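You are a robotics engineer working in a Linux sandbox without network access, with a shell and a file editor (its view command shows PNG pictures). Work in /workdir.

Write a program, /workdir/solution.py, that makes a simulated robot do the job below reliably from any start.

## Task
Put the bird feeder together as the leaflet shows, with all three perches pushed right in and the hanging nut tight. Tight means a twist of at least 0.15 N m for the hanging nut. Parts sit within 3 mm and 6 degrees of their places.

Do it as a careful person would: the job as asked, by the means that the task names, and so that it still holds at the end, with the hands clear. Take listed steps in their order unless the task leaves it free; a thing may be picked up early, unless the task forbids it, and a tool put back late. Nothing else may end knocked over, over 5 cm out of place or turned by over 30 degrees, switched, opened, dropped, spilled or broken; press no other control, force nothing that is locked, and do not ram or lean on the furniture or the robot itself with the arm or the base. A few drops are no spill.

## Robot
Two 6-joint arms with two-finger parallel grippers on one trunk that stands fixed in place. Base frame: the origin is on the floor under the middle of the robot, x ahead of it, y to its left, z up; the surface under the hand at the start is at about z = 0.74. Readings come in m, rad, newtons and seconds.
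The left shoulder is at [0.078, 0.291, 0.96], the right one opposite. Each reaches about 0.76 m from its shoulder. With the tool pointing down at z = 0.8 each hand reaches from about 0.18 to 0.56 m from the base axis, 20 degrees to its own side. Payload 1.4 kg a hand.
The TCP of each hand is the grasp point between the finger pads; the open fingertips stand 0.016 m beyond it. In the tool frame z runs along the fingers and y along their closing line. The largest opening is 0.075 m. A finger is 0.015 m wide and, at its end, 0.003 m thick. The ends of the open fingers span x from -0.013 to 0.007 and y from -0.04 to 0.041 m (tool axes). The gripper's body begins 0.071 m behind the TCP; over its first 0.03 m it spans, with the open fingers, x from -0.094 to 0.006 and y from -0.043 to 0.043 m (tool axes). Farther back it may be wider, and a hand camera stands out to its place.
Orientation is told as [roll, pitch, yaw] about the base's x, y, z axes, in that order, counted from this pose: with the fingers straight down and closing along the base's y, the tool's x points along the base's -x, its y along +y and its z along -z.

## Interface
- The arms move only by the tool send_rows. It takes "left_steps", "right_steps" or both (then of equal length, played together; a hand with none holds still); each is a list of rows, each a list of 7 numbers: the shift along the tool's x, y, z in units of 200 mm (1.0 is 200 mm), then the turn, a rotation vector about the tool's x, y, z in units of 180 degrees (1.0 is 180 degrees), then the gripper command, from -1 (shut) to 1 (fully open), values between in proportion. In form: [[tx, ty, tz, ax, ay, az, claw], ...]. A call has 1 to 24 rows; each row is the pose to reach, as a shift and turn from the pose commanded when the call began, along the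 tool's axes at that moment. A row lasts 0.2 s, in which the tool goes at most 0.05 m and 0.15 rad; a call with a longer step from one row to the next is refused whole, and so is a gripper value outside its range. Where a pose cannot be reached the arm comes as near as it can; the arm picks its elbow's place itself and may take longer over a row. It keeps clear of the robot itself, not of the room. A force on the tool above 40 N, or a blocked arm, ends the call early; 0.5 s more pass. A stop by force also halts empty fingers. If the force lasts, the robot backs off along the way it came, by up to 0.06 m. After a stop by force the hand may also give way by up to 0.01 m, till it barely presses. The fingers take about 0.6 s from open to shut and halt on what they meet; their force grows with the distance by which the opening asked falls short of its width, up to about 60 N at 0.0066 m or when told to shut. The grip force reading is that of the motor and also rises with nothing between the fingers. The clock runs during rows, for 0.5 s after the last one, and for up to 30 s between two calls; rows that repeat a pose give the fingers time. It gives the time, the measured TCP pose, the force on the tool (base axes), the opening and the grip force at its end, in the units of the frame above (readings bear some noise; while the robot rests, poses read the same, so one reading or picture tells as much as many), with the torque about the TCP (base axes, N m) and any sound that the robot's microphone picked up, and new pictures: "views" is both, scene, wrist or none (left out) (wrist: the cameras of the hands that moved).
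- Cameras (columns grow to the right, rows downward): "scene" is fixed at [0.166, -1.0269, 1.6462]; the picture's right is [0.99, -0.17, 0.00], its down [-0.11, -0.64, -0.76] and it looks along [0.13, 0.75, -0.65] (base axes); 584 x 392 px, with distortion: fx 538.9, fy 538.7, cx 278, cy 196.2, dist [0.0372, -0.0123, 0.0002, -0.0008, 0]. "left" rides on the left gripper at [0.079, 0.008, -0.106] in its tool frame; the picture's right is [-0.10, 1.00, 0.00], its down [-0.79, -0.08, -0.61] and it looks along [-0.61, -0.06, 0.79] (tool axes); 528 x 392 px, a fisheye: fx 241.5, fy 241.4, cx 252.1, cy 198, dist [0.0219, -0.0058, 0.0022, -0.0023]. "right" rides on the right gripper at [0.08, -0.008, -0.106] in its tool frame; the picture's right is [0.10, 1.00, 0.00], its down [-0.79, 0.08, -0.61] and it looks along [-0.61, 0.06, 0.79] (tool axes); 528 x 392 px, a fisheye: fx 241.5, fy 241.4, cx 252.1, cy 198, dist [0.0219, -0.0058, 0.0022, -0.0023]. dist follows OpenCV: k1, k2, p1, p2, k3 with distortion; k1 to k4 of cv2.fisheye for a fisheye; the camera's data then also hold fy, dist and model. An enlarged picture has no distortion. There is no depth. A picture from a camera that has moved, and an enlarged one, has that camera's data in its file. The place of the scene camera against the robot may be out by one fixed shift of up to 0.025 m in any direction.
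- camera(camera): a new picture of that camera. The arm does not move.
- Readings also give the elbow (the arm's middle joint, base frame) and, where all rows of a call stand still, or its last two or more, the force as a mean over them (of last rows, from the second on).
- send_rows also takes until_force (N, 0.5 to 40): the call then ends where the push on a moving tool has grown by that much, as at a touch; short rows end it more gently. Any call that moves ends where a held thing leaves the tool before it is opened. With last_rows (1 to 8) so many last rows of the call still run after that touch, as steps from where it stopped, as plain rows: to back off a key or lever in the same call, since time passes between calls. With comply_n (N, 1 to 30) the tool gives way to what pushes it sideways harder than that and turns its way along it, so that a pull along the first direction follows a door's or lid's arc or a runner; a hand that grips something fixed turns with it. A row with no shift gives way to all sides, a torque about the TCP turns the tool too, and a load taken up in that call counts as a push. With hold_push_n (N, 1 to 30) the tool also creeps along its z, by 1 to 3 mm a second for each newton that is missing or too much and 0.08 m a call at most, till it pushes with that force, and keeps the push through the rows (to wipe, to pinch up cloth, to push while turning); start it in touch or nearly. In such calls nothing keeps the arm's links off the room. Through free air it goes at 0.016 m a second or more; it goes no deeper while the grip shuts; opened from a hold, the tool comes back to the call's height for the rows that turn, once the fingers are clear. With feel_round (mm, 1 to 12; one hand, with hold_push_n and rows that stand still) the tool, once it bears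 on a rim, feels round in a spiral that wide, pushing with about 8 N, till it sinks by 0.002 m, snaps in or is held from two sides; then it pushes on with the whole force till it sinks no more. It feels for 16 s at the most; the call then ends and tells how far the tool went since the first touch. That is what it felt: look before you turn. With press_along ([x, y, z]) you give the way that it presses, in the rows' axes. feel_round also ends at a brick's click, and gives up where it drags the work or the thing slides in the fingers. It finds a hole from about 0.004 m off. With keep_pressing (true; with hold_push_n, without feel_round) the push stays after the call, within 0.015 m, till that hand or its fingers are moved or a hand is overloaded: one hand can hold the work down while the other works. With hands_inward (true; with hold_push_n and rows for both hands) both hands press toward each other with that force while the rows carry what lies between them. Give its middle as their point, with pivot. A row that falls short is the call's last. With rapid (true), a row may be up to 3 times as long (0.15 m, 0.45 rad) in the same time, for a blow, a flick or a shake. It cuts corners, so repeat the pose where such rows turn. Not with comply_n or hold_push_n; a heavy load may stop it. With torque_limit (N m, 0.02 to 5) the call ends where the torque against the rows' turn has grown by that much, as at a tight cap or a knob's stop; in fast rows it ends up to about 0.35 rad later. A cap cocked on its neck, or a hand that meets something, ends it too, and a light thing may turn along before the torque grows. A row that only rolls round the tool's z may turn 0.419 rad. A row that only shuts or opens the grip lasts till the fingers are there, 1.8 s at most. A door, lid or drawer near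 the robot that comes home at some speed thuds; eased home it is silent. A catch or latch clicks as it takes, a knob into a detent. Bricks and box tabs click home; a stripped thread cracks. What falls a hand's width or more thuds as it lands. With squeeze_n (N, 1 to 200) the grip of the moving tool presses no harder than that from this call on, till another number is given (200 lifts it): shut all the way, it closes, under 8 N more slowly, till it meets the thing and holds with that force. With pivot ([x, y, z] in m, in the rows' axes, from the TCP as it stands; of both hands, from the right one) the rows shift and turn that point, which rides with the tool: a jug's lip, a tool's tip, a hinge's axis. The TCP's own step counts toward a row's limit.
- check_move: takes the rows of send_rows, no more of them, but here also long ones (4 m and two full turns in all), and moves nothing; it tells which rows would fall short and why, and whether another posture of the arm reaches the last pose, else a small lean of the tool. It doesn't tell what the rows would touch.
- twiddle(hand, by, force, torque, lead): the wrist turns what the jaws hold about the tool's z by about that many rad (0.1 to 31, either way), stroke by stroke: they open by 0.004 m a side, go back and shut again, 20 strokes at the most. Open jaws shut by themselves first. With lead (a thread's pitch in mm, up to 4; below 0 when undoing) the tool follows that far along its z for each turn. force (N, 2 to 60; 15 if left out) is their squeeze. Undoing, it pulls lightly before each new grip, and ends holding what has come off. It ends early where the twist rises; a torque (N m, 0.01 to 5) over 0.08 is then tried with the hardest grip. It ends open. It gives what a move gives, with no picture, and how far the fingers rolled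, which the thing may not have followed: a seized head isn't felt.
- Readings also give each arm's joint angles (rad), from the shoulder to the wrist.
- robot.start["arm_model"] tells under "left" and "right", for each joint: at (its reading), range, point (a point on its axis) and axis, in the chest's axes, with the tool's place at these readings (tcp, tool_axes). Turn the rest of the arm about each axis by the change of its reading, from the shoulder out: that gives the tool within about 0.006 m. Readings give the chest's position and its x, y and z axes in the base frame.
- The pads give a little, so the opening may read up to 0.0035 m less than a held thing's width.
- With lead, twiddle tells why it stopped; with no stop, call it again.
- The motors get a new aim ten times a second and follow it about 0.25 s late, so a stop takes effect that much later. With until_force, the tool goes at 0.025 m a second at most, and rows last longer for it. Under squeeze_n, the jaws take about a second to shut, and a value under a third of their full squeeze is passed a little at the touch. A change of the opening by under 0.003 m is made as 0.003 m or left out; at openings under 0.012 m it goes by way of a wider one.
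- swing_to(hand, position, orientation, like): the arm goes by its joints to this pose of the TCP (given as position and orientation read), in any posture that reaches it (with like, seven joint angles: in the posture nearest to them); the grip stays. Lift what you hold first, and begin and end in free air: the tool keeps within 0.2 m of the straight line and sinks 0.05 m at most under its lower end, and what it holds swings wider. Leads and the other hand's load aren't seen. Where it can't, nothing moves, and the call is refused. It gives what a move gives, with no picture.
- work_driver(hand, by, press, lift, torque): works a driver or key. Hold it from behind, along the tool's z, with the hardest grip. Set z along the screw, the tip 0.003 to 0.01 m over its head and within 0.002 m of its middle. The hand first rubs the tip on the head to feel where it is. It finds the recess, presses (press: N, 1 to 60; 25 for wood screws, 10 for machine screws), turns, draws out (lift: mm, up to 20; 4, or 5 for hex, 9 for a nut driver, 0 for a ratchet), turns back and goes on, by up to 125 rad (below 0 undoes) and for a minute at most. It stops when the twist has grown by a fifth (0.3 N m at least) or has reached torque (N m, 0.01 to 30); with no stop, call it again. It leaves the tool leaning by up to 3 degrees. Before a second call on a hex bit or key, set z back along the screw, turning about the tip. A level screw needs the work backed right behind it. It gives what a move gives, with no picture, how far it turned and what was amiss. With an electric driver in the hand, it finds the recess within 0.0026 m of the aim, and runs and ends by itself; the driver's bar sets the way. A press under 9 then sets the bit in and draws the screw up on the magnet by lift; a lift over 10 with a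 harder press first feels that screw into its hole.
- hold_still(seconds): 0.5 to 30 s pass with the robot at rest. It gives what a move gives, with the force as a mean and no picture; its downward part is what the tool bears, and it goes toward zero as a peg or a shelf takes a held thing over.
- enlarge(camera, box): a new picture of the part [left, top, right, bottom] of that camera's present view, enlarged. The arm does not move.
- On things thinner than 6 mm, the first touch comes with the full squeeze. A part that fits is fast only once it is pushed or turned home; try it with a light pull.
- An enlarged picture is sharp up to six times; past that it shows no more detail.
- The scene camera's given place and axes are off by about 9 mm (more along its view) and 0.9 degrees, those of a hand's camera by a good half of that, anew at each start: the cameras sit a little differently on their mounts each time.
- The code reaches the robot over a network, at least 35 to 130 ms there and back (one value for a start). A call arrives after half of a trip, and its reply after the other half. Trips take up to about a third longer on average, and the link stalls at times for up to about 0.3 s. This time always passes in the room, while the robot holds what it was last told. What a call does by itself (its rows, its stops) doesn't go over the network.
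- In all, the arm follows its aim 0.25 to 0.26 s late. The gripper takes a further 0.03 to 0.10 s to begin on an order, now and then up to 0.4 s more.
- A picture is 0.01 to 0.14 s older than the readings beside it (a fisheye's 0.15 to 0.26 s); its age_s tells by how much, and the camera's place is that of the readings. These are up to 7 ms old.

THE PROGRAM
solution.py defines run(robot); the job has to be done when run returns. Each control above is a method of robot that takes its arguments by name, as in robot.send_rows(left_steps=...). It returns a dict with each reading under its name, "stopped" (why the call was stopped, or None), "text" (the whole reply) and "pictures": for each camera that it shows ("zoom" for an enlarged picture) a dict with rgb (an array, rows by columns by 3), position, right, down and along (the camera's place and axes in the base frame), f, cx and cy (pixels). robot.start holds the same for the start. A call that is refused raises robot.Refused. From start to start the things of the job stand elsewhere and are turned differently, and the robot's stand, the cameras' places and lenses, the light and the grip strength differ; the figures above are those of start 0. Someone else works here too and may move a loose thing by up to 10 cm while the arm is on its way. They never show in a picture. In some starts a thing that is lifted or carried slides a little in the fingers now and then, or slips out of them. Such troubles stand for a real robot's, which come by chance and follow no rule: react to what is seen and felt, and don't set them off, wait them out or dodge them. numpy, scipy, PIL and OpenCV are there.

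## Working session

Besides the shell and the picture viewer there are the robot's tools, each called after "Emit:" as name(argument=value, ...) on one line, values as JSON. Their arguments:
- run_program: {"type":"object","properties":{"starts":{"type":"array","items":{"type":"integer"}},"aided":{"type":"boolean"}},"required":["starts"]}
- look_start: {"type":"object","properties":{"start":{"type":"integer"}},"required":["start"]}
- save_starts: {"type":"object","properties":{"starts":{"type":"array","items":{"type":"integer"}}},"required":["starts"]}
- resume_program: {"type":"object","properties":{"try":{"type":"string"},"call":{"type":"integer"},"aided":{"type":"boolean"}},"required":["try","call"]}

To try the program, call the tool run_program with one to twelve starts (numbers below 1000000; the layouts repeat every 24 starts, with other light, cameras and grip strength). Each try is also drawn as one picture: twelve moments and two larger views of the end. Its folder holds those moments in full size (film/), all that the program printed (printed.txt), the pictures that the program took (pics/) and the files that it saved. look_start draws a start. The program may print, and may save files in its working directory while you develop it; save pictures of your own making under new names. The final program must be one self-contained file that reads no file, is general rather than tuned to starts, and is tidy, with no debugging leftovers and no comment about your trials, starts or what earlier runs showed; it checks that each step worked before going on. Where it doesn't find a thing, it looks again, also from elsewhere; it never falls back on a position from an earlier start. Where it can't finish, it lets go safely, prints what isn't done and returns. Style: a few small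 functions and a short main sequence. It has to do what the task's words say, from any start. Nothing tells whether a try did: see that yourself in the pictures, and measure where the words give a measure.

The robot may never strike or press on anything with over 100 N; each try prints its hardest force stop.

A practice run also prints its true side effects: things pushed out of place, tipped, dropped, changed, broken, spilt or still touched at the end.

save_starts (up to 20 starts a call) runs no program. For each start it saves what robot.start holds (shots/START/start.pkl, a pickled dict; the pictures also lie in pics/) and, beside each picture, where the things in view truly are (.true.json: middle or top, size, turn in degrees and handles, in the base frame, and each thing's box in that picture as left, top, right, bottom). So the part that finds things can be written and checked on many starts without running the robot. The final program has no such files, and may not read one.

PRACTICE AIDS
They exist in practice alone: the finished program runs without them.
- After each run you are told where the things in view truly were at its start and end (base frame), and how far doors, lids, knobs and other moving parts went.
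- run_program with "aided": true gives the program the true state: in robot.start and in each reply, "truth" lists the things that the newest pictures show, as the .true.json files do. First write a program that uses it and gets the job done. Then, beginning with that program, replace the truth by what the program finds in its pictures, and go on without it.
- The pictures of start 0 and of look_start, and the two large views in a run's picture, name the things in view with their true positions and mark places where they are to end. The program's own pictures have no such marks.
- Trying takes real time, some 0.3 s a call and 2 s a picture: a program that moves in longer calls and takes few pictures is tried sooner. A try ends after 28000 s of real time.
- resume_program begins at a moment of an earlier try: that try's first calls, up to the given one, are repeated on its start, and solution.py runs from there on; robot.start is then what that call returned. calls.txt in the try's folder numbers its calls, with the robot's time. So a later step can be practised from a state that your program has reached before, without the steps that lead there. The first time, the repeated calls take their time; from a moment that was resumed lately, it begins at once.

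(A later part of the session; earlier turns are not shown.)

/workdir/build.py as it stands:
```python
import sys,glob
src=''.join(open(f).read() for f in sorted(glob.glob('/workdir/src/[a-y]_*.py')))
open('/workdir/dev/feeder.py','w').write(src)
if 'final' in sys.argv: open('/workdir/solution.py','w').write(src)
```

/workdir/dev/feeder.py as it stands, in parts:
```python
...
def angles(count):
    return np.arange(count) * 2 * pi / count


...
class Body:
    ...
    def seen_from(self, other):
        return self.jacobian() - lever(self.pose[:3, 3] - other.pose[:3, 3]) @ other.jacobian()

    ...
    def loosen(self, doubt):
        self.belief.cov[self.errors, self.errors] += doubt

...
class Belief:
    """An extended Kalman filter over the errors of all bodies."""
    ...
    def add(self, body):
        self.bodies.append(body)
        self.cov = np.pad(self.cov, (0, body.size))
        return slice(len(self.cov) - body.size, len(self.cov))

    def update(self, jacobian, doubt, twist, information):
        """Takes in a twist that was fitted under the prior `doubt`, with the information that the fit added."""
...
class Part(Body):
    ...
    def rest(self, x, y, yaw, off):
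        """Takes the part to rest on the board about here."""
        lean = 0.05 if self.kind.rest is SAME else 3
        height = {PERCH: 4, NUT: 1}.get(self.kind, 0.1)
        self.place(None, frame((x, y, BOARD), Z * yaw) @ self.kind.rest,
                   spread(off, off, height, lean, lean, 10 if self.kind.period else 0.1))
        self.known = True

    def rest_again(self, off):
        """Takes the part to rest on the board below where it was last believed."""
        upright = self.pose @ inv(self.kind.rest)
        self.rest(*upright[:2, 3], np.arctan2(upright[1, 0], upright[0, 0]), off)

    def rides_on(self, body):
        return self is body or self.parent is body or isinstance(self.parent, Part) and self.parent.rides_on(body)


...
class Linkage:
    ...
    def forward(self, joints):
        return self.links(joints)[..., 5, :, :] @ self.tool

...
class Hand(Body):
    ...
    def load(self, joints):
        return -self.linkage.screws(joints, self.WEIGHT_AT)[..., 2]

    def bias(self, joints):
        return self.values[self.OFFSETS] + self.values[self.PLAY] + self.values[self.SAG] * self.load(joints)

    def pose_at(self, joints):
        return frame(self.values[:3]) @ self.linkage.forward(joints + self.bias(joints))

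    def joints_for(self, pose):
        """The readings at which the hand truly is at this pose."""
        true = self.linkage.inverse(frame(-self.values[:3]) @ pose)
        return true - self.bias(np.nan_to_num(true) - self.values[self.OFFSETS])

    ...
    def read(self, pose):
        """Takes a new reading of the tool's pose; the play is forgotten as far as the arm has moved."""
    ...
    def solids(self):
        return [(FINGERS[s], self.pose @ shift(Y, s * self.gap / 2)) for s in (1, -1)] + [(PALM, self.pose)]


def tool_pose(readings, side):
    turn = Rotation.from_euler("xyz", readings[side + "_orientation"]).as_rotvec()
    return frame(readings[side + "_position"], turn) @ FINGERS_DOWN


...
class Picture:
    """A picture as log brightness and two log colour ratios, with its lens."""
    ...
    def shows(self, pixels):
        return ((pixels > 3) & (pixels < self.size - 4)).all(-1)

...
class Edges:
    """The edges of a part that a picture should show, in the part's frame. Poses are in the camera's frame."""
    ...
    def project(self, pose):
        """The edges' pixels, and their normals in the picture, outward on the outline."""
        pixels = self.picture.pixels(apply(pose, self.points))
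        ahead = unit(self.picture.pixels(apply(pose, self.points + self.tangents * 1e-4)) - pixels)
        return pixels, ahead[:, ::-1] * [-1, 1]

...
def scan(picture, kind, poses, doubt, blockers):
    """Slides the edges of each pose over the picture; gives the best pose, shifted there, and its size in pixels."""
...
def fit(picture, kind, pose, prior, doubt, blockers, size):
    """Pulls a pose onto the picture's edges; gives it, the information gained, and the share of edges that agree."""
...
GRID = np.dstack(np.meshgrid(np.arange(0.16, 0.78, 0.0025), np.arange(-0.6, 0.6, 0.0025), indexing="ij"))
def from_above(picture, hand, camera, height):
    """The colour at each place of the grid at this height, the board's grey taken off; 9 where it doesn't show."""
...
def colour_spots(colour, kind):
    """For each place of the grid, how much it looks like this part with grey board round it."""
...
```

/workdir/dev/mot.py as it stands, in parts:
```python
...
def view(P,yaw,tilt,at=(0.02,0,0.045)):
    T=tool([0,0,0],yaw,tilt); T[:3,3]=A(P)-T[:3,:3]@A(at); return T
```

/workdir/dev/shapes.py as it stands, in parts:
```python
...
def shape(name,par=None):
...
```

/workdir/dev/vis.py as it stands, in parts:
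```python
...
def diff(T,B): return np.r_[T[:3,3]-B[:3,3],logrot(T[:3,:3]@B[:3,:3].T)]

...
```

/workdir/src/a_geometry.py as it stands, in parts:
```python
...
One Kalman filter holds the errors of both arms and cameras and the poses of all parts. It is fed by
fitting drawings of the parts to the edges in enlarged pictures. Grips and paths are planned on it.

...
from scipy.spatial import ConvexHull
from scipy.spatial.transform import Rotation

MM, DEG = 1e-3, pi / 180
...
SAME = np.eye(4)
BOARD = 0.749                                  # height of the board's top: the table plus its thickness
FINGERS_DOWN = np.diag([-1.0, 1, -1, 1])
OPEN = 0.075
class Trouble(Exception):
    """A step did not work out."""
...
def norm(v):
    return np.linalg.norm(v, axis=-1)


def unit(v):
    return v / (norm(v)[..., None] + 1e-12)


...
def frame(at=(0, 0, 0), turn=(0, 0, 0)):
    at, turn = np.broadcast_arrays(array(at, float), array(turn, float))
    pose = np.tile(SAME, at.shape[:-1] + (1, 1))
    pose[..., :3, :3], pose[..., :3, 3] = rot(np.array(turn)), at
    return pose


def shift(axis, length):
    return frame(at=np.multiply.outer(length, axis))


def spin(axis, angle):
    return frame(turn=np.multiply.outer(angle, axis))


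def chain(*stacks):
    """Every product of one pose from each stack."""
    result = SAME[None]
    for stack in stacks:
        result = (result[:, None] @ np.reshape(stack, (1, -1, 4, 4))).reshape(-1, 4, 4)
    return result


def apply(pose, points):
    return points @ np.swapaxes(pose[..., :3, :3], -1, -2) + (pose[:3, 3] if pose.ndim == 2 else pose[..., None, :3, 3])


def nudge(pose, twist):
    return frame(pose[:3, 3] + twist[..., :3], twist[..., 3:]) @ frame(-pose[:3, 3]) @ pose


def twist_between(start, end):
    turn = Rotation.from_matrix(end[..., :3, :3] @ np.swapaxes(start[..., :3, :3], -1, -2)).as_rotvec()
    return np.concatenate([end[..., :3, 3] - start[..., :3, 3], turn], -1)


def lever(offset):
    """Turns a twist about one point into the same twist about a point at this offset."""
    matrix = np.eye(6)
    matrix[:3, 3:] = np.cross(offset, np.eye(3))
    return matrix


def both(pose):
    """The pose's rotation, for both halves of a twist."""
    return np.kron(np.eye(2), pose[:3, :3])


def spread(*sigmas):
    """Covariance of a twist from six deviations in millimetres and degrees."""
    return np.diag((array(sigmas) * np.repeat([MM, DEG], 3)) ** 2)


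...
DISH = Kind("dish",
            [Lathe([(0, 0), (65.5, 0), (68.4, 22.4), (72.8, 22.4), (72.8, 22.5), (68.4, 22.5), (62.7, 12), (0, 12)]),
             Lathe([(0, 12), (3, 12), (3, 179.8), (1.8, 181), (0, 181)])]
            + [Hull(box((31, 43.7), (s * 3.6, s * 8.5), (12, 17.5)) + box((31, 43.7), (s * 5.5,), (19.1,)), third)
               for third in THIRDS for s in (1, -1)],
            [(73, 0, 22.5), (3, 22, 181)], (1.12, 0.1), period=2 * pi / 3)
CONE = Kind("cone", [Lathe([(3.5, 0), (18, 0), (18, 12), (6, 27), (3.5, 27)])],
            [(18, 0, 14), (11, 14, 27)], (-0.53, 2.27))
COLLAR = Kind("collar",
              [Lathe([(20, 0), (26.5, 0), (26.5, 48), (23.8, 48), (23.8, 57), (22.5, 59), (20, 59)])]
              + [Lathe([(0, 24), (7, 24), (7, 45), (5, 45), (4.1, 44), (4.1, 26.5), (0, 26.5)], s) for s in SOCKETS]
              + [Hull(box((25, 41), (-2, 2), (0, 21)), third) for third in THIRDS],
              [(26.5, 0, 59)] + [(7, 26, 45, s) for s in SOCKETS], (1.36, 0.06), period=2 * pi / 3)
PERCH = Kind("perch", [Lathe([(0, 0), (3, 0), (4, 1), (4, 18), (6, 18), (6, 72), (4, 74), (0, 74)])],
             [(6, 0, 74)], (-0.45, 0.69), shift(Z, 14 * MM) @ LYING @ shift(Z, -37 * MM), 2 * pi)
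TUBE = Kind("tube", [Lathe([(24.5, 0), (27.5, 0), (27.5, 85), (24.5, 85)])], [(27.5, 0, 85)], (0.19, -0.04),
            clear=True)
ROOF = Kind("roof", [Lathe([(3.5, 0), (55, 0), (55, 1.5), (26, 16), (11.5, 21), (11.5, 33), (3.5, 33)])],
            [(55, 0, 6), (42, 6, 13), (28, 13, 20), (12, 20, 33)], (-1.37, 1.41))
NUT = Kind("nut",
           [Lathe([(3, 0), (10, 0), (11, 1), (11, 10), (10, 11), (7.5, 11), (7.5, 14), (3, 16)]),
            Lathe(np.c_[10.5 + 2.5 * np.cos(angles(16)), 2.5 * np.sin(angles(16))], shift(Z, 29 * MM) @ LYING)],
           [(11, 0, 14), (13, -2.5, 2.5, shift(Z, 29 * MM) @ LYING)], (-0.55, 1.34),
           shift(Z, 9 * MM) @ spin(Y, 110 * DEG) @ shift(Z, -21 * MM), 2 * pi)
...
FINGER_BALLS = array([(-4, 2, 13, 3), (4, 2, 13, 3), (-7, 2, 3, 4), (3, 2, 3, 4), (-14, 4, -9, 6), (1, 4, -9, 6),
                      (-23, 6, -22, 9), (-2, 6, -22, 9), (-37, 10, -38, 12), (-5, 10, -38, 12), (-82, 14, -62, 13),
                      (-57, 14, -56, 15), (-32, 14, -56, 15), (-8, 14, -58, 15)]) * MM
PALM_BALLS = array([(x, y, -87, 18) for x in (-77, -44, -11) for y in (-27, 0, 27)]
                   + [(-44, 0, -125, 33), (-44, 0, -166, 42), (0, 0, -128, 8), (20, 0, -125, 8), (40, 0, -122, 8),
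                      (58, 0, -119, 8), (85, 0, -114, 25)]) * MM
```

View /workdir/pics/m.png

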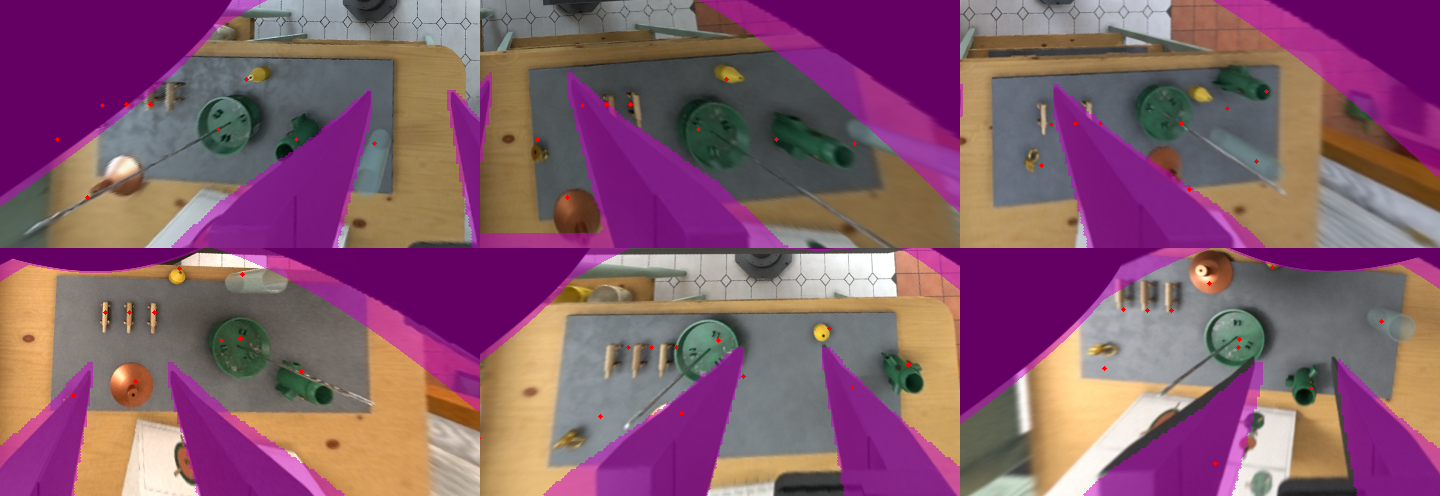

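```bash
cd /workdir/src && cat > d_arm.py <<'E'


# ---------------------------------------------------------------- moving

class Arm(Hand):
    """Drives one arm. `aim` is where its motors are told to be; they stick within FRICTION of it."""
    FRICTION = array([0.0015, 0.0045, 0.0035, 0.0065, 0.005, 0.004])

    def __init__(self, bench, side):
        super().__init__(bench.belief, bench.robot.start, side)
        self.bench, self.claw, self.force = bench, 1.0, np.zeros(3)
        self.read(tool_pose(bench.robot.start, side))
        self.aim = self.joints

    @property
    def other(self):
        return next(arm for arm in self.bench.arms if arm is not self)

    @property
    def held(self):
        return [part for part in self.bench.parts if part.known and part.rides_on(self)]

    def send(self, aims, loaded=False, **options):
        """Plays joint aims as rows; gives why they were stopped, if they were. Under load the lead is kept."""
        steps = twist_between(SAME, inv(self.linkage.forward(self.aim)) @ self.linkage.forward(array(aims)))
        rows = np.c_[steps[:, :3] / 0.2, steps[:, 3:] / pi, np.full(len(steps), self.claw)]
        reply = self.bench.note(self.bench.robot.send_rows(**{self.side + "_steps": rows.tolist()}, **options))
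        lead = aims[-1] - self.joints
        if reply["stopped"]:
            lead = 0 * lead
        self.aim = self.joints + (lead if loaded else np.clip(lead, -self.FRICTION, self.FRICTION))
        return reply["stopped"]

    def follow(self, path, pace=1.0, **options):
        """Follows a dense path of joint angles at a share of the top speed, aiming ahead by each joint's friction."""
        if not np.isfinite(path).all():
            raise Trouble("the %s arm cannot reach" % self.side)
        steps = twist_between(*(self.linkage.forward(p) for p in (path[:-1], path[1:])))
        effort = np.max([norm(steps[:, :3]) / 0.04, norm(steps[:, 3:]) / 0.12, abs(np.diff(path, axis=0)).max(1) / 0.17], 0)
        clock = np.r_[0, np.cumsum(effort / pace + 1e-9)]
        count = int(clock[-1]) + 1
        ticks = np.r_[0.4, np.arange(1, count), count - 0.4, count] if count > 1 else np.ones(1)
        marks = np.stack([np.interp(np.r_[0, ticks] / count * clock[-1], clock, joint) for joint in path.T], 1)
        lead, aims = self.aim - self.joints, []
        for before, joints in zip(marks, marks[1:]):
            lead = np.where(abs(joints - before) > 0.0007, np.sign(joints - before) * self.FRICTION, lead)
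            aims.append(joints + lead)
        aims.append(aims[-1])
        for first in range(0, len(aims), 22):
            if stopped := self.send(aims[first:first + 22], **options):
                return stopped
        return None

    def line(self, goal):
        """The joint angles along the straight way to this pose."""
        path = self.joints_for(nudge(self.pose, np.linspace(0, 1, 25)[:, None] * twist_between(self.pose, goal)))
        return np.vstack([self.joints, path[1:]])

    def glide(self, goal, pace=0.4, **options):
        return self.follow(self.line(goal), pace, **options)

    def settle(self, goal, within=0.5 * MM, pace=0.4):
        """Glides to a pose, and again until the readings agree."""
        for _ in range(4):
            miss = twist_between(self.pose, goal)
            if max(norm(miss[:3]), 0.08 * norm(miss[3:])) < within:
                return
            if stopped := self.glide(goal, pace):
                raise Trouble("the %s arm was stopped: %s" % (self.side, stopped))

    def grip(self, gap, squeeze=30):
        """Opens the fingers to this gap, or shuts them with this force."""
        self.claw = float(np.clip(2 * gap / OPEN - 1, -1, 1))
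        self.send([self.aim] * (3 if gap else 6), loaded=True, squeeze_n=squeeze)

    def balls(self, joints, gap):
        """Spheres round hand and arm, some room to spare included: their centres for each posture, and radii."""
        links = frame(self.values[:3]) @ self.linkage.links(joints + self.bias(joints))
        finger = FINGER_BALLS + [0, gap / 2, 0, 0]
        hand = np.vstack([finger, finger * [1, -1, 1, 1], PALM_BALLS + [0, 0, 0, 0.002]])
        points = self.linkage.points
        centres = [apply(links[:, 5] @ self.linkage.tool, hand[:, :3]),
                   apply(links[:, 2], np.linspace(points[2], points[3], 5)),
                   apply(links[:, 1], np.linspace(points[1], points[2], 4)[1:3])]
        return np.concatenate(centres, 1), np.r_[hand[:, 3], np.full(7, 0.055)]

    def clearance(self, joints, gap, carrying=True):
        """For each posture, the least room between this arm with what it holds and everything else."""
        centres, radii = self.balls(joints, gap)
        held = self.held
        if held and carrying:
            skin = apply(inv(self.pose), np.vstack([apply(part.pose, part.kind.skin) for part in held]))
            centres = np.concatenate([centres, apply(self.pose_at(joints), skin)], 1)
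            radii = np.r_[radii, np.zeros(len(skin))]
        theirs, sizes = self.other.balls(self.other.joints[None], self.other.gap)
        apart = cdist(centres.reshape(-1, 3), theirs[0]) - sizes
        room = np.minimum(self.bench.distance(centres, held), apart.min(1).reshape(centres.shape[:2]))
        return (room - radii).min(1)

    def leeway(self, joints):
        """How far each posture is from the joints' limits and from a stretched elbow."""
        low, high = self.linkage.limits.T + [[0, 0, 0.25, 0, 0, 0], [0] * 6]
        return np.nan_to_num(np.minimum(joints - low, high - joints).min(-1), nan=-1)

    def rate(self, poses, gap):
        """Marks from 0 to 1 for each row of stations: 0 if one is out of reach or touches something."""
        joints = self.joints_for(poses.reshape(-1, 4, 4)).reshape(poses.shape[:-2] + (6,))
        marks = np.clip((self.leeway(joints).min(-1) - 0.04) / 0.3, 0, 1) ** 0.5
        marks *= abs(np.diff(np.nan_to_num(joints), axis=-2)).max((-1, -2), initial=0) < 1
        for station in range(poses.shape[-3])[::-1]:
            alive = marks > 0
            if alive.any():
                room = self.clearance(joints[alive, station], gap, carrying=False)
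                marks[alive] *= np.clip(room / 0.004, 0, 1) ** 0.3
        return marks

    def route(self, goal, room=0.02):
        """A dense path to these joint angles that keeps this room, or as much as its ends allow."""
        ends, dice = array([self.joints, goal]), np.random.default_rng(0)
        tips, tight = self.pose_at(ends), self.clearance(ends, self.gap) - 0.002

        def is_free(path):
            away = cdist(self.pose_at(path)[:, :3, 3], tips[:, :3, 3])
            return self.clearance(path, self.gap) >= np.minimum((tight + 0.15 * away).min(1), room)

        def between(a, b):
            return np.linspace(a, b, int(abs(a - b).max() / 0.025) + 2)

        if is_free(between(*ends)).all():
            return between(*ends)
        raised = [self.joints_for(chain(shift(Z, np.linspace(0.03, 0.24, 8)), tip)) for tip in tips]
        mixed = ends[0] + dice.uniform(0, 1, (300, 6)) * (ends[1] - ends[0]) + dice.normal(0, 0.3, (300, 6))
        nodes = np.vstack([*raised, mixed])
        nodes = nodes[self.leeway(nodes) > 0.04]
        nodes = np.vstack([ends, nodes[is_free(nodes)][:90]])
        cost, proven = cdist(nodes, nodes) + 0.2, set()
        for _ in range(400):
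            before, way = dijkstra(cost, indices=0, return_predecessors=True)[1], [1]
            while before[way[0]] >= 0:
                way.insert(0, before[way[0]])
            if len(way) == 1:
                break
            for a, b in set(zip(way, way[1:])) - proven:
                if not is_free(between(nodes[a], nodes[b])).all():
                    cost[a, b] = cost[b, a] = 0
                    break
                proven.add((a, b))
            else:
                return np.vstack([between(nodes[a], nodes[b]) for a, b in zip(way, way[1:])])
        raise Trouble("no free way for the %s arm" % self.side)

    def travel(self, goal):
        """Goes to a pose through free air."""
        joints = self.joints_for(goal)
        if self.leeway(joints) < 0:
            raise Trouble("the %s arm cannot reach" % self.side)
        if stopped := self.follow(self.route(joints), 0.7 if self.held else 1):
            raise Trouble("the %s arm was stopped: %s" % (self.side, stopped))


class Bench:
    """The robot, its arms, the parts, and the room round them."""
    PLATFORM = array([(-0.2, -0.44, 0.80), (0.168, 0.44, 0.862)])
    SIDES = 0.56

    def __init__(self, robot):
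        self.robot, self.belief = robot, Belief()
        self.parts = [Part(self.belief, kind) for kind in (DISH, ROOF, COLLAR, CONE, TUBE, PERCH, PERCH, PERCH, NUT)]
        self.dish, self.roof, self.collar, self.cone, self.tube, *self.perches, self.nut = self.parts
        self.arms = self.left, self.right = Arm(self, "left"), Arm(self, "right")
        self.board, self.cradles = array([(0.17, -0.5), (0.48, 0.5)]), []

    def note(self, reply):
        for arm in self.arms:
            arm.read(tool_pose(reply, arm.side))
            arm.gap, arm.force = reply[arm.side + "_finger_gap"], array(reply[arm.side + "_force"])
        return reply

    def distance(self, points, ignored=(), room=True):
        """How far points are from the parts and cradles, and from the board, platform, leaflet and side tables."""
        cylinders = [(part.pose @ pose, *sizes) for part in self.parts if part.known and part not in ignored
                     for pose, *sizes in part.kind.bulk] + self.cradles
        x, y, z = np.moveaxis(points, -1, 0)
        least = np.full(z.shape, np.inf)
        if room:
            leaflet = np.maximum(self.board[1, 0] + 0.3 * (z - BOARD) - x, z - 1.02)
            platform = norm(np.maximum(np.maximum(self.PLATFORM[0] - points, points - self.PLATFORM[1]), 0))
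            least = np.min([z - BOARD, leaflet + 0.01, platform, np.maximum(self.SIDES - abs(y), z - 0.98)], 0)
        for pose, radius, low, high in cylinders:
            u, v, w = np.moveaxis(apply(inv(pose), points), -1, 0)
            out, beyond = np.sqrt(u * u + v * v) - radius, np.maximum(low - w, w - high)
            corner = np.sqrt(out * out + beyond * beyond)
            least = np.minimum(least, np.where((out > 0) & (beyond > 0), corner, np.maximum(out, beyond)))
        return least
E
sed -i 's/^from scipy.spatial.transform import Rotation/from scipy.spatial.distance import cdist\nfrom scipy.spatial.transform import Rotation/' a_geometry.py
cat > e_look.py <<'E'


# ---------------------------------------------------------------- finding the parts

def photograph(arm, part=None):
    """A picture from the hand's camera, enlarged on where the part may be; None if that is out of view."""
    if part is None:
        data = arm.bench.robot.camera(camera=arm.side)["pictures"][arm.side]
    else:
        jacobian = part.seen_from(arm.camera)[:3]
        margin = 0.008 + 2.5 * np.sqrt(np.linalg.eigvalsh(jacobian @ arm.belief.cov @ jacobian.T).max())
        points = apply(inv(arm.camera.pose) @ part.pose, part.kind.skin)
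        pixels = arm.lens.pixels(points)
        border = (margin / norm(points) * arm.lens.focal[0])[:, None]
        usable = arm.lens.shows(pixels) & (unit(points)[:, 2] > 0.55)
        if usable.mean() < 0.4:
            return None
        low, high = (pixels - border)[usable].min(0), (pixels + border)[usable].max(0)
        half = np.clip((high - low).max() / 2, 44, 180)
        middle = np.clip((low + high) / 2, half, arm.lens.size - half - 1)
        corners = np.r_[middle - half, middle + half].astype(int).tolist()
        data = arm.bench.robot.enlarge(camera=arm.side, box=corners)["pictures"]["zoom"]
    picture = Picture(data)
    arm.read(picture.read_pose @ inv(arm.mount))
    return picture


def blockers(arm, part):
    """The solids that may hide the part from this camera, with their poses in the camera's frame."""
    back = inv(arm.camera.pose)
    target = apply(back, part.middle)
    found = [(solids, back @ pose) for hand in arm.bench.arms for solids, pose in hand.solids()]
    for other in arm.bench.parts:
        if other.known and other is not part and not other.kind.clear:
            off_line = norm(np.cross(apply(back, other.middle), unit(target)))
            if off_line < other.kind.radius + 1.5 * part.kind.radius:
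                found.append((other.kind.solids, back @ other.pose))
    return found


def measure(arm, part, picture, yaws=(0,)):
    """Finds the part in the picture near where it is believed, at one of these turns, and updates the belief."""
    camera, kind, hiding = arm.camera.pose, part.kind, blockers(arm, part)
    for guesses in ([yaws] if len(yaws) > 1 else []) + [(0,)]:
        jacobian = both(camera).T @ part.seen_from(arm.camera)
        poses = inv(camera) @ frame(part.middle, np.multiply.outer(guesses, Z)) @ frame(-part.middle) @ part.pose
        sight = poses[0, :3, 3]
        doubt = jacobian @ arm.belief.cov @ jacobian.T + np.diag(np.repeat([0.12 * MM, 0.15 * MM / kind.radius], 3) ** 2)
        doubt[:3, :3] += np.outer(sight, sight) * 0.004 ** 2
        pose, size = scan(picture, kind, poses, doubt, hiding)
        if len(guesses) > 1:
            part.local = camera @ pose
            part.rest_again(25)
    pose, information, agreement = fit(picture, kind, pose, poses[0], doubt, hiding, size)
    twist = twist_between(poses[0], pose)
    seen = agreement > 0.5 and twist @ solve(doubt, twist) < 40
    if seen:
        arm.belief.update(jacobian, doubt, twist, information)
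    return seen


def look(arm, part):
    """Looks at a part; if it isn't as believed, allows that it was pushed or has slid. Tells whether it was seen."""
    picture = photograph(arm, part)
    if picture is None:
        return False
    if measure(arm, part, picture):
        return True
    before = arm.belief.cov.copy()
    part.loosen(spread(6, 6, 0, 0, 0, 8 if part.kind.period else 0) if part.parent is None else spread(4, 4, 4, 6, 6, 6))
    if measure(arm, part, photograph(arm, part) or picture):
        return True
    arm.belief.cov = before
    return False


def search(arm, wanted):
    """Looks over the board from where the hand is for those of these parts whose place isn't known."""
    bench, picture = arm.bench, photograph(arm)
    for part in wanted:
        if part.known:
            continue
        kind = part.kind
        height = 0.015 if kind is DISH else apply(kind.rest, kind.middle)[2]
        spots = colour_spots(from_above(picture, arm, arm.camera.pose, height), kind)
        places = np.dstack([GRID, np.full(spots.shape, BOARD + 0.015)])
        spots[bench.distance(places, room=False) < 0.006] = 0
        for _ in range(3):
            if spots.max() < 0.12:
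                break
            place = GRID.reshape(-1, 2)[spots.argmax()]
            spots[norm(GRID - place) < max(0.03, 0.7 * kind.radius)] = 0
            part.rest(*place, 0, 12)
            aim_along(arm, part)
            close = photograph(arm, part)
            part.known = bool(close) and measure(arm, part, close, np.arange(0, kind.period + 1e-3, 10 * DEG))
            if part.known:
                break


def aim_along(arm, part):
    """Notes that a part's place was read off this camera's picture, so that it shares the camera's errors."""
    change = np.eye(len(arm.belief.cov))
    carried = (lever(part.pose[:3, 3] - arm.camera.pose[:3, 3]) @ arm.camera.jacobian())[:3]
    sight = part.pose[:3, 3] - arm.camera.pose[:3, 3]
    change[part.errors][:2] += (carried - np.outer(sight / sight[2], carried[2]))[:2]
    arm.belief.cov = change @ arm.belief.cov @ change.T
E
cd /workdir; python3 - <<'E'
s=open('src/e_look.py').read()
s=s.replace("""            part.local = camera @ pose
            part.rest_again(25)
""","""            part.local = inv(camera) @ camera @ poses_world[np.argmin(norm(twist_between(poses, pose)[:, 3:]))]
""")
s=s.replace("""        poses = inv(camera) @ frame(part.middle, np.multiply.outer(guesses, Z)) @ frame(-part.middle) @ part.pose
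""","""        turns = frame(part.middle, np.multiply.outer(guesses, Z)) @ frame(-part.middle) @ part.pose
        poses = inv(camera) @ turns
""").replace("inv(camera) @ camera @ poses_world[","turns[")
open('src/e_look.py','w').write(s)
E
python3 build.py; cat > /tmp/t.py <<'E'
import sys; sys.path.insert(0,'/workdir/dev')
from feeder import *
import pickle
np.set_printoptions(precision=2,suppress=True,linewidth=200)
class R: start=pickle.load(open('shots/0/start.pkl','rb'))
b=Bench(R); a=b.left
def tool(p,yaw=0,tilt=0): return frame(p,Z*yaw)@FINGERS_DOWN@spin(Y,tilt)
for z in (1.0,1.04,1.08,1.12):
  for x,y,yaw in ((.27,.3,0),(.3,.2,0),(.3,.12,-.5),(.3,.38,0),(.36,.25,-.3)):
    print(z,x,y,yaw,array([a.leeway(a.joints_for(tool((x,y,z),yaw,t))) for t in (0,-.15,-.3,-.45)]))
for q3 in (.1,.3,.5,1,1.5,2,2.5,3):
    q=a.joints.copy();q[2]=q3; L=a.linkage.links(q); print(q3,norm(apply(L[2],a.linkage.points[3])-apply(L[1],a.linkage.points[1])))
E
python3 /tmp/t.py
```

```text
1.0 0.27 0.3 0 [0.14 0.25 0.37 0.49]
1.0 0.3 0.2 0 [0.13 0.27 0.4  0.53]
1.0 0.3 0.12 -0.5 [0.1  0.26 0.43 0.6 ]
1.0 0.3 0.38 0 [0.14 0.27 0.4  0.53]
1.0 0.36 0.25 -0.3 [0.09 0.26 0.43 0.6 ]
1.04 0.27 0.3 0 [-0.02  0.1   0.22  0.34]
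1.04 0.3 0.2 0 [-0.03  0.1   0.24  0.38]
1.04 0.3 0.12 -0.5 [-0.07  0.1   0.27  0.44]
1.04 0.3 0.38 0 [-0.03  0.11  0.24  0.38]
1.04 0.36 0.25 -0.3 [-0.08  0.1   0.27  0.44]
1.08 0.27 0.3 0 [-0.19 -0.06  0.07  0.2 ]
1.08 0.3 0.2 0 [-0.21 -0.06  0.08  0.22]
1.08 0.3 0.12 -0.5 [-0.27 -0.08  0.1   0.28]
1.08 0.3 0.38 0 [-0.2  -0.06  0.08  0.23]
1.08 0.36 0.25 -0.3 [-0.28 -0.09  0.1   0.28]
1.12 0.27 0.3 0 [-0.37 -0.23 -0.09  0.05]
1.12 0.3 0.2 0 [-0.42 -0.26 -0.1   0.05]
1.12 0.3 0.12 -0.5 [-0.61 -0.31 -0.09  0.1 ]
1.12 0.3 0.38 0 [-0.41 -0.25 -0.09  0.06]
1.12 0.36 0.25 -0.3 [-1.   -0.32 -0.1   0.1 ]
0.1 0.5149969236126234
0.3 0.5160357067772311
0.5 0.5119211078716893
1 0.47948450032336426
1.5 0.4172571281553793
2 0.329119796874258
2.5 0.22059127797845696
3 0.09865195917514195
```

```bash
cd /workdir; ls runs/007_start8/pics | sed -n '1,12p'; head -c 600 runs/007_start8/calls.txt; cat runs/007_start8/pics/$(ls runs/007_start8/pics | grep zoom.json | head -1); df -h /workdir /tmp; du -sh runs/*; python3 - <<'E'
import pickle,numpy as np
P=np.array([[pickle.load(open(f'/workdir/shots/{n}/start.pkl','rb'))[h+'_position'] for h in ('left','right')] for n in range(24)])
print(P.min(0),P.max(0))
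E
```

```text
000_left.json
000_left.png
000_right.json
000_right.png
000_scene.json
000_scene.png
003_left.json
003_left.png
004_zoom.json
004_zoom.png
006_left.json
006_left.png
1 2.2 s send_rows
2 3.2 s send_rows
3 3.3 s camera
4 3.5 s enlarge
5 5.0 s send_rows
6 5.1 s camera
7 5.4 s enlarge
8 6.8 s send_rows
9 6.9 s camera
10 7.2 s enlarge
11 8.6 s send_rows
12 8.7 s camera
13 8.9 s enlarge
14 10.4 s send_rows
15 10.5 s camera
16 10.7 s enlarge
17 12.5 s send_rows
18 13.9 s send_rows
19 15.0 s hold_still
20 15.1 s camera
21 15.4 s enlarge
22 17.0 s send_rows
23 18.1 s hold_still
24 18.2 s camera
25 18.4 s enlarge
26 21.1 s send_rows
27 22.2 s hold_still
28 22.3 s camera
29 22.6 s enlarge
30 27.4 s send_rows
31 28.5 s hold_still
32 28.6 s camera
33 28.8 s enlarge
34 {"position": [0.1813, 0.0899, 1.123], "right": [0.1008, 0.9949, -0.0032], "down": [0.7827, -0.0773, 0.6175], "along": [0.6141, -0.0648, -0.7865], "f": 502.1, "cx": 255.5, "cy": 162.0, "age_s": 0.222}Filesystem      Size  Used Avail Use% Mounted on
/dev/vda        252G  1.9G   80G   3% /
/dev/vda        252G  1.9G   80G   3% /
11M	runs/003_start1
19M	runs/004_start1
47M	runs/005_start8
30M	runs/006_start1
29M	runs/006_start8
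168M	runs/007_start1
143M	runs/007_start8
[[ 0.2611  0.0243  0.9697]
 [ 0.2276 -0.5028  0.9687]] [[ 0.3453  0.4333  1.0295]
 [ 0.3452 -0.0426  1.0323]]
```

```bash
cd /workdir/src && cat >> e_look.py <<'E'


def hand_poses(at, yaws, tilts, rolls=0.0):
    """Poses of the tool at a point; with a positive tilt the camera rises over that point."""
    return chain(frame(at), spin(Z, yaws), FINGERS_DOWN, spin(Y, tilts), spin(X, rolls))


def lookouts(arm):
    side = 1 if arm.side == "left" else -1
    return [hand_poses((x, side * y, z), side * yaw, tilt)[0] for x, y, z, yaw, tilt in (
        (0.28, 0.2, 1.0, 0, -0.05), (0.38, 0.25, 1.04, -0.5, -0.35), (0.4, 0.33, 1.0, 0.2, -0.25),
        (0.3, 0.36, 1.0, 0.3, 0))]


def park(arm):
    arm.travel(lookouts(arm)[3])


def viewpoints(arm, part, distance, room=0.03):
    """Poses from which the camera sees the part beside the fingers, and the joint angles for them."""
    centre = part.pose[:3, 3] if part.kind is DISH else part.middle
    aimed = frame(-arm.mount[:3, 3] - distance * unit(array([-0.25, 0, 1])))
    poses = hand_poses(centre, angles(18), np.arange(-0.7, 0.61, 0.16), (-0.4, 0, 0.4)) @ aimed
    joints = arm.joints_for(poses)
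    fit_ones = np.flatnonzero(arm.leeway(joints) > 0.1)
    fit_ones = fit_ones[arm.clearance(joints[fit_ones], arm.gap) > room]
    return poses[fit_ones], joints[fit_ones]


def calibrate(arm):
    """Looks at the dish from postures far apart, which shows the errors of the arm's joints and camera."""
    dish, visited = arm.bench.dish, [arm.joints]
    for distance in (0.3, 0.3, 0.26, 0.26, 0.22, 0.22):
        poses, joints = viewpoints(arm, dish, distance)
        if len(poses):
            novelty = cdist(joints, visited).min(1) - 0.25 * norm(joints - arm.joints)
            arm.travel(poses[novelty.argmax()])
            visited.append(arm.joints)
            look(arm, dish)


def outline_board(bench, views):
    """Finds the board's extent as the largest grey patch in these pictures."""
    greys = [norm(from_above(picture, arm, arm.pose_at(joints) @ arm.camera.local, 0)) < 0.25
             for arm, joints, picture in views]
    grey = cv2.morphologyEx((np.sum(greys, 0) > 0).astype(np.uint8), cv2.MORPH_OPEN, np.ones((9, 9)))
    _, patches, sizes, _ = cv2.connectedComponentsWithStats(grey)
    patch = patches == 1 + sizes[1:, cv2.CC_STAT_AREA].argmax()
    rows, columns = (np.flatnonzero(count > 0.4 * count.max())[[0, -1]] for count in (patch.sum(1), patch.sum(0)))
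    bench.board = GRID[rows, columns]


def survey(bench):
    """Finds all parts and the board, and learns the errors of both arms."""
    views = []
    for arm in bench.arms:
        arm.grip(0)
        park(arm)
    for arm in bench.arms:
        for pose in lookouts(arm)[2::-1]:
            arm.travel(pose)
            picture = photograph(arm)
            views.append((arm, arm.joints, picture))
            if bench.dish.known:
                look(arm, bench.dish)
            search(arm, bench.parts, picture)
        park(arm)
    outline_board(bench, views)
    for arm in bench.arms:
        calibrate(arm)
        park(arm)
    outline_board(bench, views)
E
python3 - <<'E'
s=open('e_look.py').read()
s=s.replace("def search(arm, wanted):","def search(arm, wanted, picture):").replace("    bench, picture = arm.bench, photograph(arm)\n","    bench = arm.bench\n")
open('e_look.py','w').write(s)
E
cd /workdir; python3 build.py
cat > dev/harness.py <<'E'
"dev only: logs, checkpoints"
import sys,os,pickle,io,time,traceback,glob,json
import numpy as np, cv2
import feeder as F
from feeder import *
np.set_printoptions(precision=2,suppress=True,linewidth=220)
KINDS={k.name:k for k in (DISH,CONE,COLLAR,PERCH,TUBE,ROOF,NUT)}
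class G: n=0; t=0; logf=None; bench=None; truth=None; pic=None; last={}; quiet=False
def log(*a):
    s='%4d %6.1f '%(G.n,G.t)+' '.join(str(x) for x in a)
    if G.logf: G.logf.write(s+'\n'); G.logf.flush()
    elif not G.quiet: print(s)
F.log=log
class Spy:
    def __init__(s,robot): s._r=robot; s.start=robot.start; s.Refused=robot.Refused
    def __getattr__(s,name):
        f=getattr(s._r,name)
        def call(**k):
            try: r=f(**k)
            except s._r.Refused as e:
                log('REFUSED',name,str(e)[:300]); raise
            G.n+=1; G.t=r.get('time',G.t); G.reply=r
            if r.get('truth'): G.truth=r['truth']
            if r.get('pictures'): G.pic=(G.n,list(r['pictures'])[0])
            txt=r.get('text','')
            extra=[l for l in txt.split('\n') if l and not l.startswith(('time','left_','right_','chest','truth'))] if name not in('enlarge','camera') else []
            if r.get('stopped') or (extra and G.verbose): log('  reply',name,r.get('stopped'),extra)
            return r
        return call
G.verbose=True
class Pk(pickle.Pickler):
    def persistent_id(s,o):
        if isinstance(o,F.Kind): return o.name
        if isinstance(o,Spy) or o is getattr(G.bench,'robot',0): return 'robot'
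        if isinstance(o,np.ndarray) and o.ndim==3 and o.size>1e5: return 'none'
class Up(pickle.Unpickler):
    def persistent_load(s,k): return s.robot if k=='robot' else None if k=='none' else KINDS[k]
def dump(o,f):
    with open(f,'wb') as h: Pk(h).dump(o)
def undump(f,robot=None):
    u=Up(open(f,'rb')); u.robot=robot; return u.load()
def mark(name,*extra):
    dump((G.bench,G.n,extra),f'ck_{name}.pkl'); log('MARK',name,'call',G.n)
def overlay(pic,kind,pose,hiding,pose0=None):
    im=pic.rgb.copy()
    for P,cols in ((pose0,((0,255,255),)*2),(pose,((255,0,0),(0,0,255)))):
        if P is None: continue
        e=Edges(pic,kind,P,hiding,7 if P is pose else 14)
        if len(e.points)==0: continue
        for u,o in zip(e.project(P)[0],e.outline): cv2.circle(im,tuple(np.round(u*16).astype(int).tolist()),18,cols[0] if o else cols[1],-1,cv2.LINE_AA,4)
    return im
_fit,_measure=F.fit,F.measure
def fit_(picture,kind,pose,prior,doubt,blockers,size):
    r=_fit(picture,kind,pose,prior,doubt,blockers,size); G.last=dict(pose=r[0],info=r[1],agree=r[2],prior=prior,doubt=doubt,hiding=blockers,size=size); return r
def measure_(arm,part,picture,*a,**k):
    if G.logf: dump((arm.bench,arm.side,arm.bench.parts.index(part),G.pic,a),f'm/{G.n:04d}.pkl')
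    t=time.time(); ok=_measure(arm,part,picture,*a,**k); L=G.last
    tw=twist_between(L['prior'],L['pose']); w=both(arm.camera.pose)@tw*np.repeat([1e3,1/DEG],3)
    G.line='%s %s %s agree %.2f chi %.1f size %d'%(arm.side[0].upper(),part.kind.name,'ok' if ok else 'NO',L['agree'],tw@solve(L['doubt'],tw),L['size'])
    log('see',G.line,w.round(1),'%.1fs'%(time.time()-t))
    G.im=overlay(picture,part.kind,L['pose'],L['hiding'],L['prior'])
    cv2.putText(G.im,'%d %s'%(G.n,G.line),(3,18),0,.55,(255,255,0),2)
    if G.logf: cv2.imwrite(f'm/{G.n:04d}.jpg',G.im[...,::-1])
    return ok
F.fit,F.measure=fit_,measure_
def report(b):
    for a in b.arms:
        sd=np.sqrt(np.diag(b.belief.cov))
        log(a.side,'base',a.values[:3]*1e3,'off',a.values[3:9]/DEG,'sd',sd[a.errors][3:9]/DEG,'sag',a.values[9:15]/DEG,'cam',twist_between(a.mount,a.camera.local)*np.repeat([1e3,1/DEG],3),'sd',sd[a.camera.errors]*np.repeat([1e3,1/DEG],3))
    for p in b.parts: log(p.kind.name,p.known,(p.middle*1e3).round(1),'z axis',p.pose[:3,2],'yaw %.1f'%(np.arctan2(p.pose[1,0],p.pose[0,0])/DEG))
    log('board',b.board.round(3).tolist())
def begin(robot,ck=None):
    os.makedirs('m',exist_ok=True); G.logf=open('log.txt','w'); spy=Spy(robot); G.n=0; G.truth=robot.start.get('truth')
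    if ck:
        G.bench,G.n,G.extra=undump(ck,spy); log('resumed',ck)
    else: G.bench=Bench(spy)
    return G.bench
def guarded(f,*a):
    try: f(*a)
    except Exception:
        log(traceback.format_exc()); print(traceback.format_exc()[-700:])
def snap(cam,name,box=None):
    r=G.bench.robot.enlarge(camera=cam,box=box) if box else G.bench.robot.camera(camera=cam)
    cv2.imwrite(name+'.jpg',list(r['pictures'].values())[0]['rgb'][...,::-1])
def scene(P,size,name):
    if not hasattr(G,'sc'): G.sc=G.bench.robot.camera(camera='scene')['pictures']['scene']
    c=G.sc; x=array([c['right'],c['down'],c['along']])@(array(P)-c['position']); u=x[:2]/x[2]*c['f']+[c['cx'],c['cy']]; w=size*c['f']/x[2]/2
    box=[int(max(0,u[0]-w*1.3)),int(max(0,u[1]-w)),int(min(583,u[0]+w*1.3)),int(min(391,u[1]+w))]
    try: snap('scene',name,box)
    except Exception: pass
def load_pic(run,ref):
    f=f'{run}/pics/{ref[0]:03d}_{ref[1]}'; d=json.load(open(f+'.json')); d['rgb']=cv2.imread(f+'.png')[...,::-1].copy(); return Picture(d)
def replay(run,n):
    b,side,i,ref,a=undump(f'{run}/m/{n:04d}.pkl'); arm=getattr(b,side); G.n=n
    return b,arm,b.parts[i],load_pic(run,ref),a
def tile(ims,cols=4,scale=.7,out='/workdir/pics/m.png'):
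    ims=[cv2.resize(i,None,fx=scale,fy=scale,interpolation=cv2.INTER_AREA) for i in ims]
    h=max(i.shape[0] for i in ims);w=max(i.shape[1] for i in ims)
    W=np.zeros((h*((len(ims)+cols-1)//cols),w*cols,3),np.uint8)
    for k,i in enumerate(ims): W[k//cols*h:k//cols*h+i.shape[0],k%cols*w:k%cols*w+i.shape[1]]=i
    cv2.imwrite(out,W[...,::-1])
E
cat > solution.py <<'E'
import sys; sys.path.insert(0,'/workdir/dev')
from harness import *
def run(robot):
    b=begin(robot); guarded(survey,b); report(b); mark('survey')
E
cat > dev/fake.py <<'E'
"a kinematic stand-in for smoke tests"
from harness import *
class Fake:
    class Refused(Exception): pass
    def __init__(s,n):
        s.start=pickle.load(open(f'/workdir/shots/{n}/start.pkl','rb')); s.T={h:tool_pose(s.start,h) for h in('left','right')}; s.r=dict(s.start,stopped=None,text='',pictures={})
        s.mount={h:inv(s.T[h])@Picture(s.start['pictures'][h]).read_pose for h in s.T}
    def send_rows(s,**k):
        for h in s.T:
            if h+'_steps' in k:
                R=array(k[h+'_steps']); P=frame(R[:,:3]*.2,R[:,3:6]*pi); d=twist_between(np.r_[SAME[None],P[:-1]],P)
                assert len(R)<=24 and norm(d[:,:3]).max()<.05 and norm(d[:,3:]).max()<.15,(len(R),d)
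                s.T[h]=s.T[h]@P[-1]; s.r[h+'_position']=s.T[h][:3,3]; s.r[h+'_orientation']=Rotation.from_matrix(s.T[h][:3,:3]@FINGERS_DOWN[:3,:3]).as_euler('xyz'); s.r[h+'_finger_gap']=(R[-1,6]+1)/2*.075
        return s.r
    def camera(s,camera):
        C=s.T[camera]@s.mount[camera]; return dict(pictures={camera:dict(s.start['pictures'][camera],position=C[:3,3],right=C[:3,0],down=C[:3,1],along=C[:3,2])})
    def enlarge(s,camera,box):
        assert 0<=box[0]<box[2]<=528 and 0<=box[1]<box[3]<=392,box
        return dict(pictures={'zoom':s.camera(camera)['pictures'][camera]})
E
cat > /tmp/t.py <<'E'
import sys; sys.path.insert(0,'/workdir/dev')
from fake import *
f=Fake(8); b=G.bench=Bench(Spy(f)); a=b.left
t=time.time(); search(a,b.parts,photograph(a)); print(time.time()-t); report(b)
G.quiet=True
t=time.time(); survey(b); print(time.time()-t,G.n)
E
python3 /tmp/t.py
```

```text
   2    0.0 see L dish ok agree 0.78 chi 6.5 size 74 [ -0.3 -25.2   9.9  -1.6  -2.9   3.2] 0.9s
   3    0.0 see L roof ok agree 0.89 chi 0.4 size 38 [ 7.1 -1.4 -0.6 -0.1 -0.1 -0.1] 0.2s
   4    0.0 see L collar ok agree 0.76 chi 0.7 size 29 [ 0.8 -4.1  3.7  0.5  0.2  2.7] 0.7s
   5    0.0 see L cone ok agree 0.66 chi 0.3 size 13 [ 4.9  3.7  0.1 -0.   0.   0. ] 0.1s
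   6    0.0 see L tube NO agree 0.29 chi 6.7 size 27 [30.7  3.8  0.   0.   0.  -0. ] 0.2s
   7    0.0 see L perch ok agree 0.95 chi 0.5 size 20 [-6.  -5.   0.9 -0.  -0.6  0.7] 0.5s
   8    0.0 see L perch ok agree 0.71 chi 0.2 size 18 [-4.1 -0.9 -1.1  0.  -0.3 -1.4] 0.4s
   9    0.0 see L perch ok agree 0.93 chi 0.3 size 19 [-6.3 -0.6 -0.1  0.  -0.3  1.3] 0.5s
  10    0.0 see L nut NO agree 0.00 chi 0.7 size 9 [-0.9 -9.5  0.1 -0.3  0.  -0.3] 0.8s
  11    0.0 see L nut NO agree 0.42 chi 10.1 size 16 [-21.7  28.8   0.5   0.4   0.8  -9.8] 1.0s
  12    0.0 see L nut NO agree 0.44 chi 3.6 size 16 [-22.4  -2.2   0.3   0.    0.9  -1.7] 1.1s
9.875513076782227
  12    0.0 left base [-0.    0.   -1.01] off [ 0.    0.14  0.13  2.4  -0.65 -0.43] sd [0.69 0.65 0.67 1.21 0.63 2.34] sag [ 0.    0.35  0.26  3.5   4.   -0.  ] cam [-0.01 -0.01  0.14  0.05  0.12  0.01] sd [3.   3.   2.88 0.48 0.48 0.5 ]
  12    0.0 right base [0. 0. 0.] off [0. 0. 0. 0. 0. 0.] sd [0.7 0.7 0.7 3.5 1.2 3. ] sag [0.  0.  0.  3.5 4.  0. ] cam [0. 0. 0. 0. 0. 0.] sd [3.  3.  3.  0.5 0.5 0.5]
  12    0.0 dish True [396.5  -6.2 839.5] z axis [-0.  0.  1.] yaw 102.6
  12    0.0 roof True [235.7  10.7 765.5] z axis [0. 0. 1.] yaw -0.0
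  12    0.0 collar True [271.5 274.5 778.5] z axis [-0. -0.  1.] yaw 12.5
  12    0.0 cone True [351.9 164.  762.5] z axis [0. 0. 1.] yaw 0.0
  12    0.0 tube False [431.1 298.2 791.5] z axis [0. 0. 1.] yaw 0.0
  12    0.0 perch True [ 307.8 -178.1  763.3] z axis [-1.   -0.02 -0.01] yaw 1.1
  12    0.0 perch True [ 308.5 -297.8  762.2] z axis [-1.    0.02 -0.01] yaw -2.0
  12    0.0 perch True [ 308.4 -238.9  762.7] z axis [-1.   -0.02 -0.01] yaw 1.8
  12    0.0 nut False [190. 145. 758.] z axis [-0.94  0.   -0.34] yaw -0.0
  12    0.0 board [[0.17, -0.5], [0.48, 0.5]]
16.46568727493286 88
```

Emit:
run_program(starts=[8,13])

```text
start 8: the program ran to its end; ended at 152 s after 91 calls; force stops 0; side effects: none; picture: runs/008_start8/film.png
truly, at the start (base frame, m): feeder dish middle [0.407, -0.002, 0.84], turned -90.0 degrees; seed cone middle [0.361, 0.169, 0.762], turned 133.0 degrees; port collar middle [0.288, 0.284, 0.778], turned 103.0 degrees; perch middle [0.319, -0.173, 0.763], turned -90.0 degrees; perch middle [0.32, -0.233, 0.763], turned -90.0 degrees; perch middle [0.32, -0.293, 0.763], turned -90.0 degrees; seed tube middle [0.474, 0.31, 0.791], turned 110.0 degrees; feeder roof middle [0.245, 0.015, 0.765], turned -120.0 degrees; hanging nut middle [0.525, -0.381, 0.758], turned 7.0 degrees; bird feeder parts board middle [0.387, -0.002, 0.751], turned -90.0 degrees
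truly, at the end (base frame, m): feeder dish middle [0.407, -0.002, 0.84], turned -90.0 degrees; seed cone middle [0.361, 0.169, 0.762], turned 133.0 degrees; port collar middle [0.288, 0.284, 0.778], turned 103.0 degrees; perch middle [0.319, -0.173, 0.763], turned -90.0 degrees; perch middle [0.32, -0.233, 0.763], turned -90.0 degrees; perch middle [0.32, -0.293, 0.763], turned -90.0 degrees; seed tube middle [0.474, 0.31, 0.791], turned 110.0 degrees; feeder roof middle [0.245, 0.015, 0.765], turned -120.0 degrees; hanging nut middle [0.525, -0.381, 0.758], turned 7.0 degrees; sponge middle [0.535, -0.655, 0.896]; coffee bean beaker middle [0.39, -0.75, 0.92], turned 90.0 degrees; bird feeder parts board middle [0.387, -0.002, 0.751], turned -90.0 degrees

start 13: the program ran to its end; ended at 156 s after 94 calls; force stops 0; side effects: none; picture: runs/008_start13/film.png
truly, at the start (base frame, m): feeder dish middle [0.483, -0.054, 0.84], turned 81.0 degrees; seed cone middle [0.358, 0.017, 0.762], turned 94.0 degrees; port collar middle [0.509, 0.14, 0.778], turned 49.0 degrees; perch middle [0.422, -0.223, 0.763], turned -90.0 degrees; perch middle [0.422, -0.283, 0.763], turned -90.0 degrees; perch middle [0.423, -0.343, 0.763], turned -90.0 degrees; seed tube middle [0.519, 0.337, 0.791], turned 134.0 degrees; feeder roof middle [0.654, -0.381, 0.765], turned 87.0 degrees; hanging nut middle [0.509, -0.455, 0.758], turned 135.0 degrees; coffee bean beaker middle [0.49, -0.8, 0.92], turned 90.0 degrees
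truly, at the end (base frame, m): feeder dish middle [0.483, -0.054, 0.84], turned 81.0 degrees; seed cone middle [0.358, 0.017, 0.762], turned 94.0 degrees; port collar middle [0.509, 0.14, 0.778], turned 49.0 degrees; perch middle [0.422, -0.223, 0.763], turned -90.0 degrees; perch middle [0.422, -0.283, 0.763], turned -90.0 degrees; perch middle [0.423, -0.343, 0.763], turned -90.0 degrees; seed tube middle [0.519, 0.337, 0.791], turned 134.0 degrees; feeder roof middle [0.654, -0.381, 0.765], turned 87.0 degrees; hanging nut middle [0.509, -0.455, 0.758], turned 135.0 degrees; bird feeder parts board middle [0.489, -0.052, 0.751], turned -90.0 degrees
```

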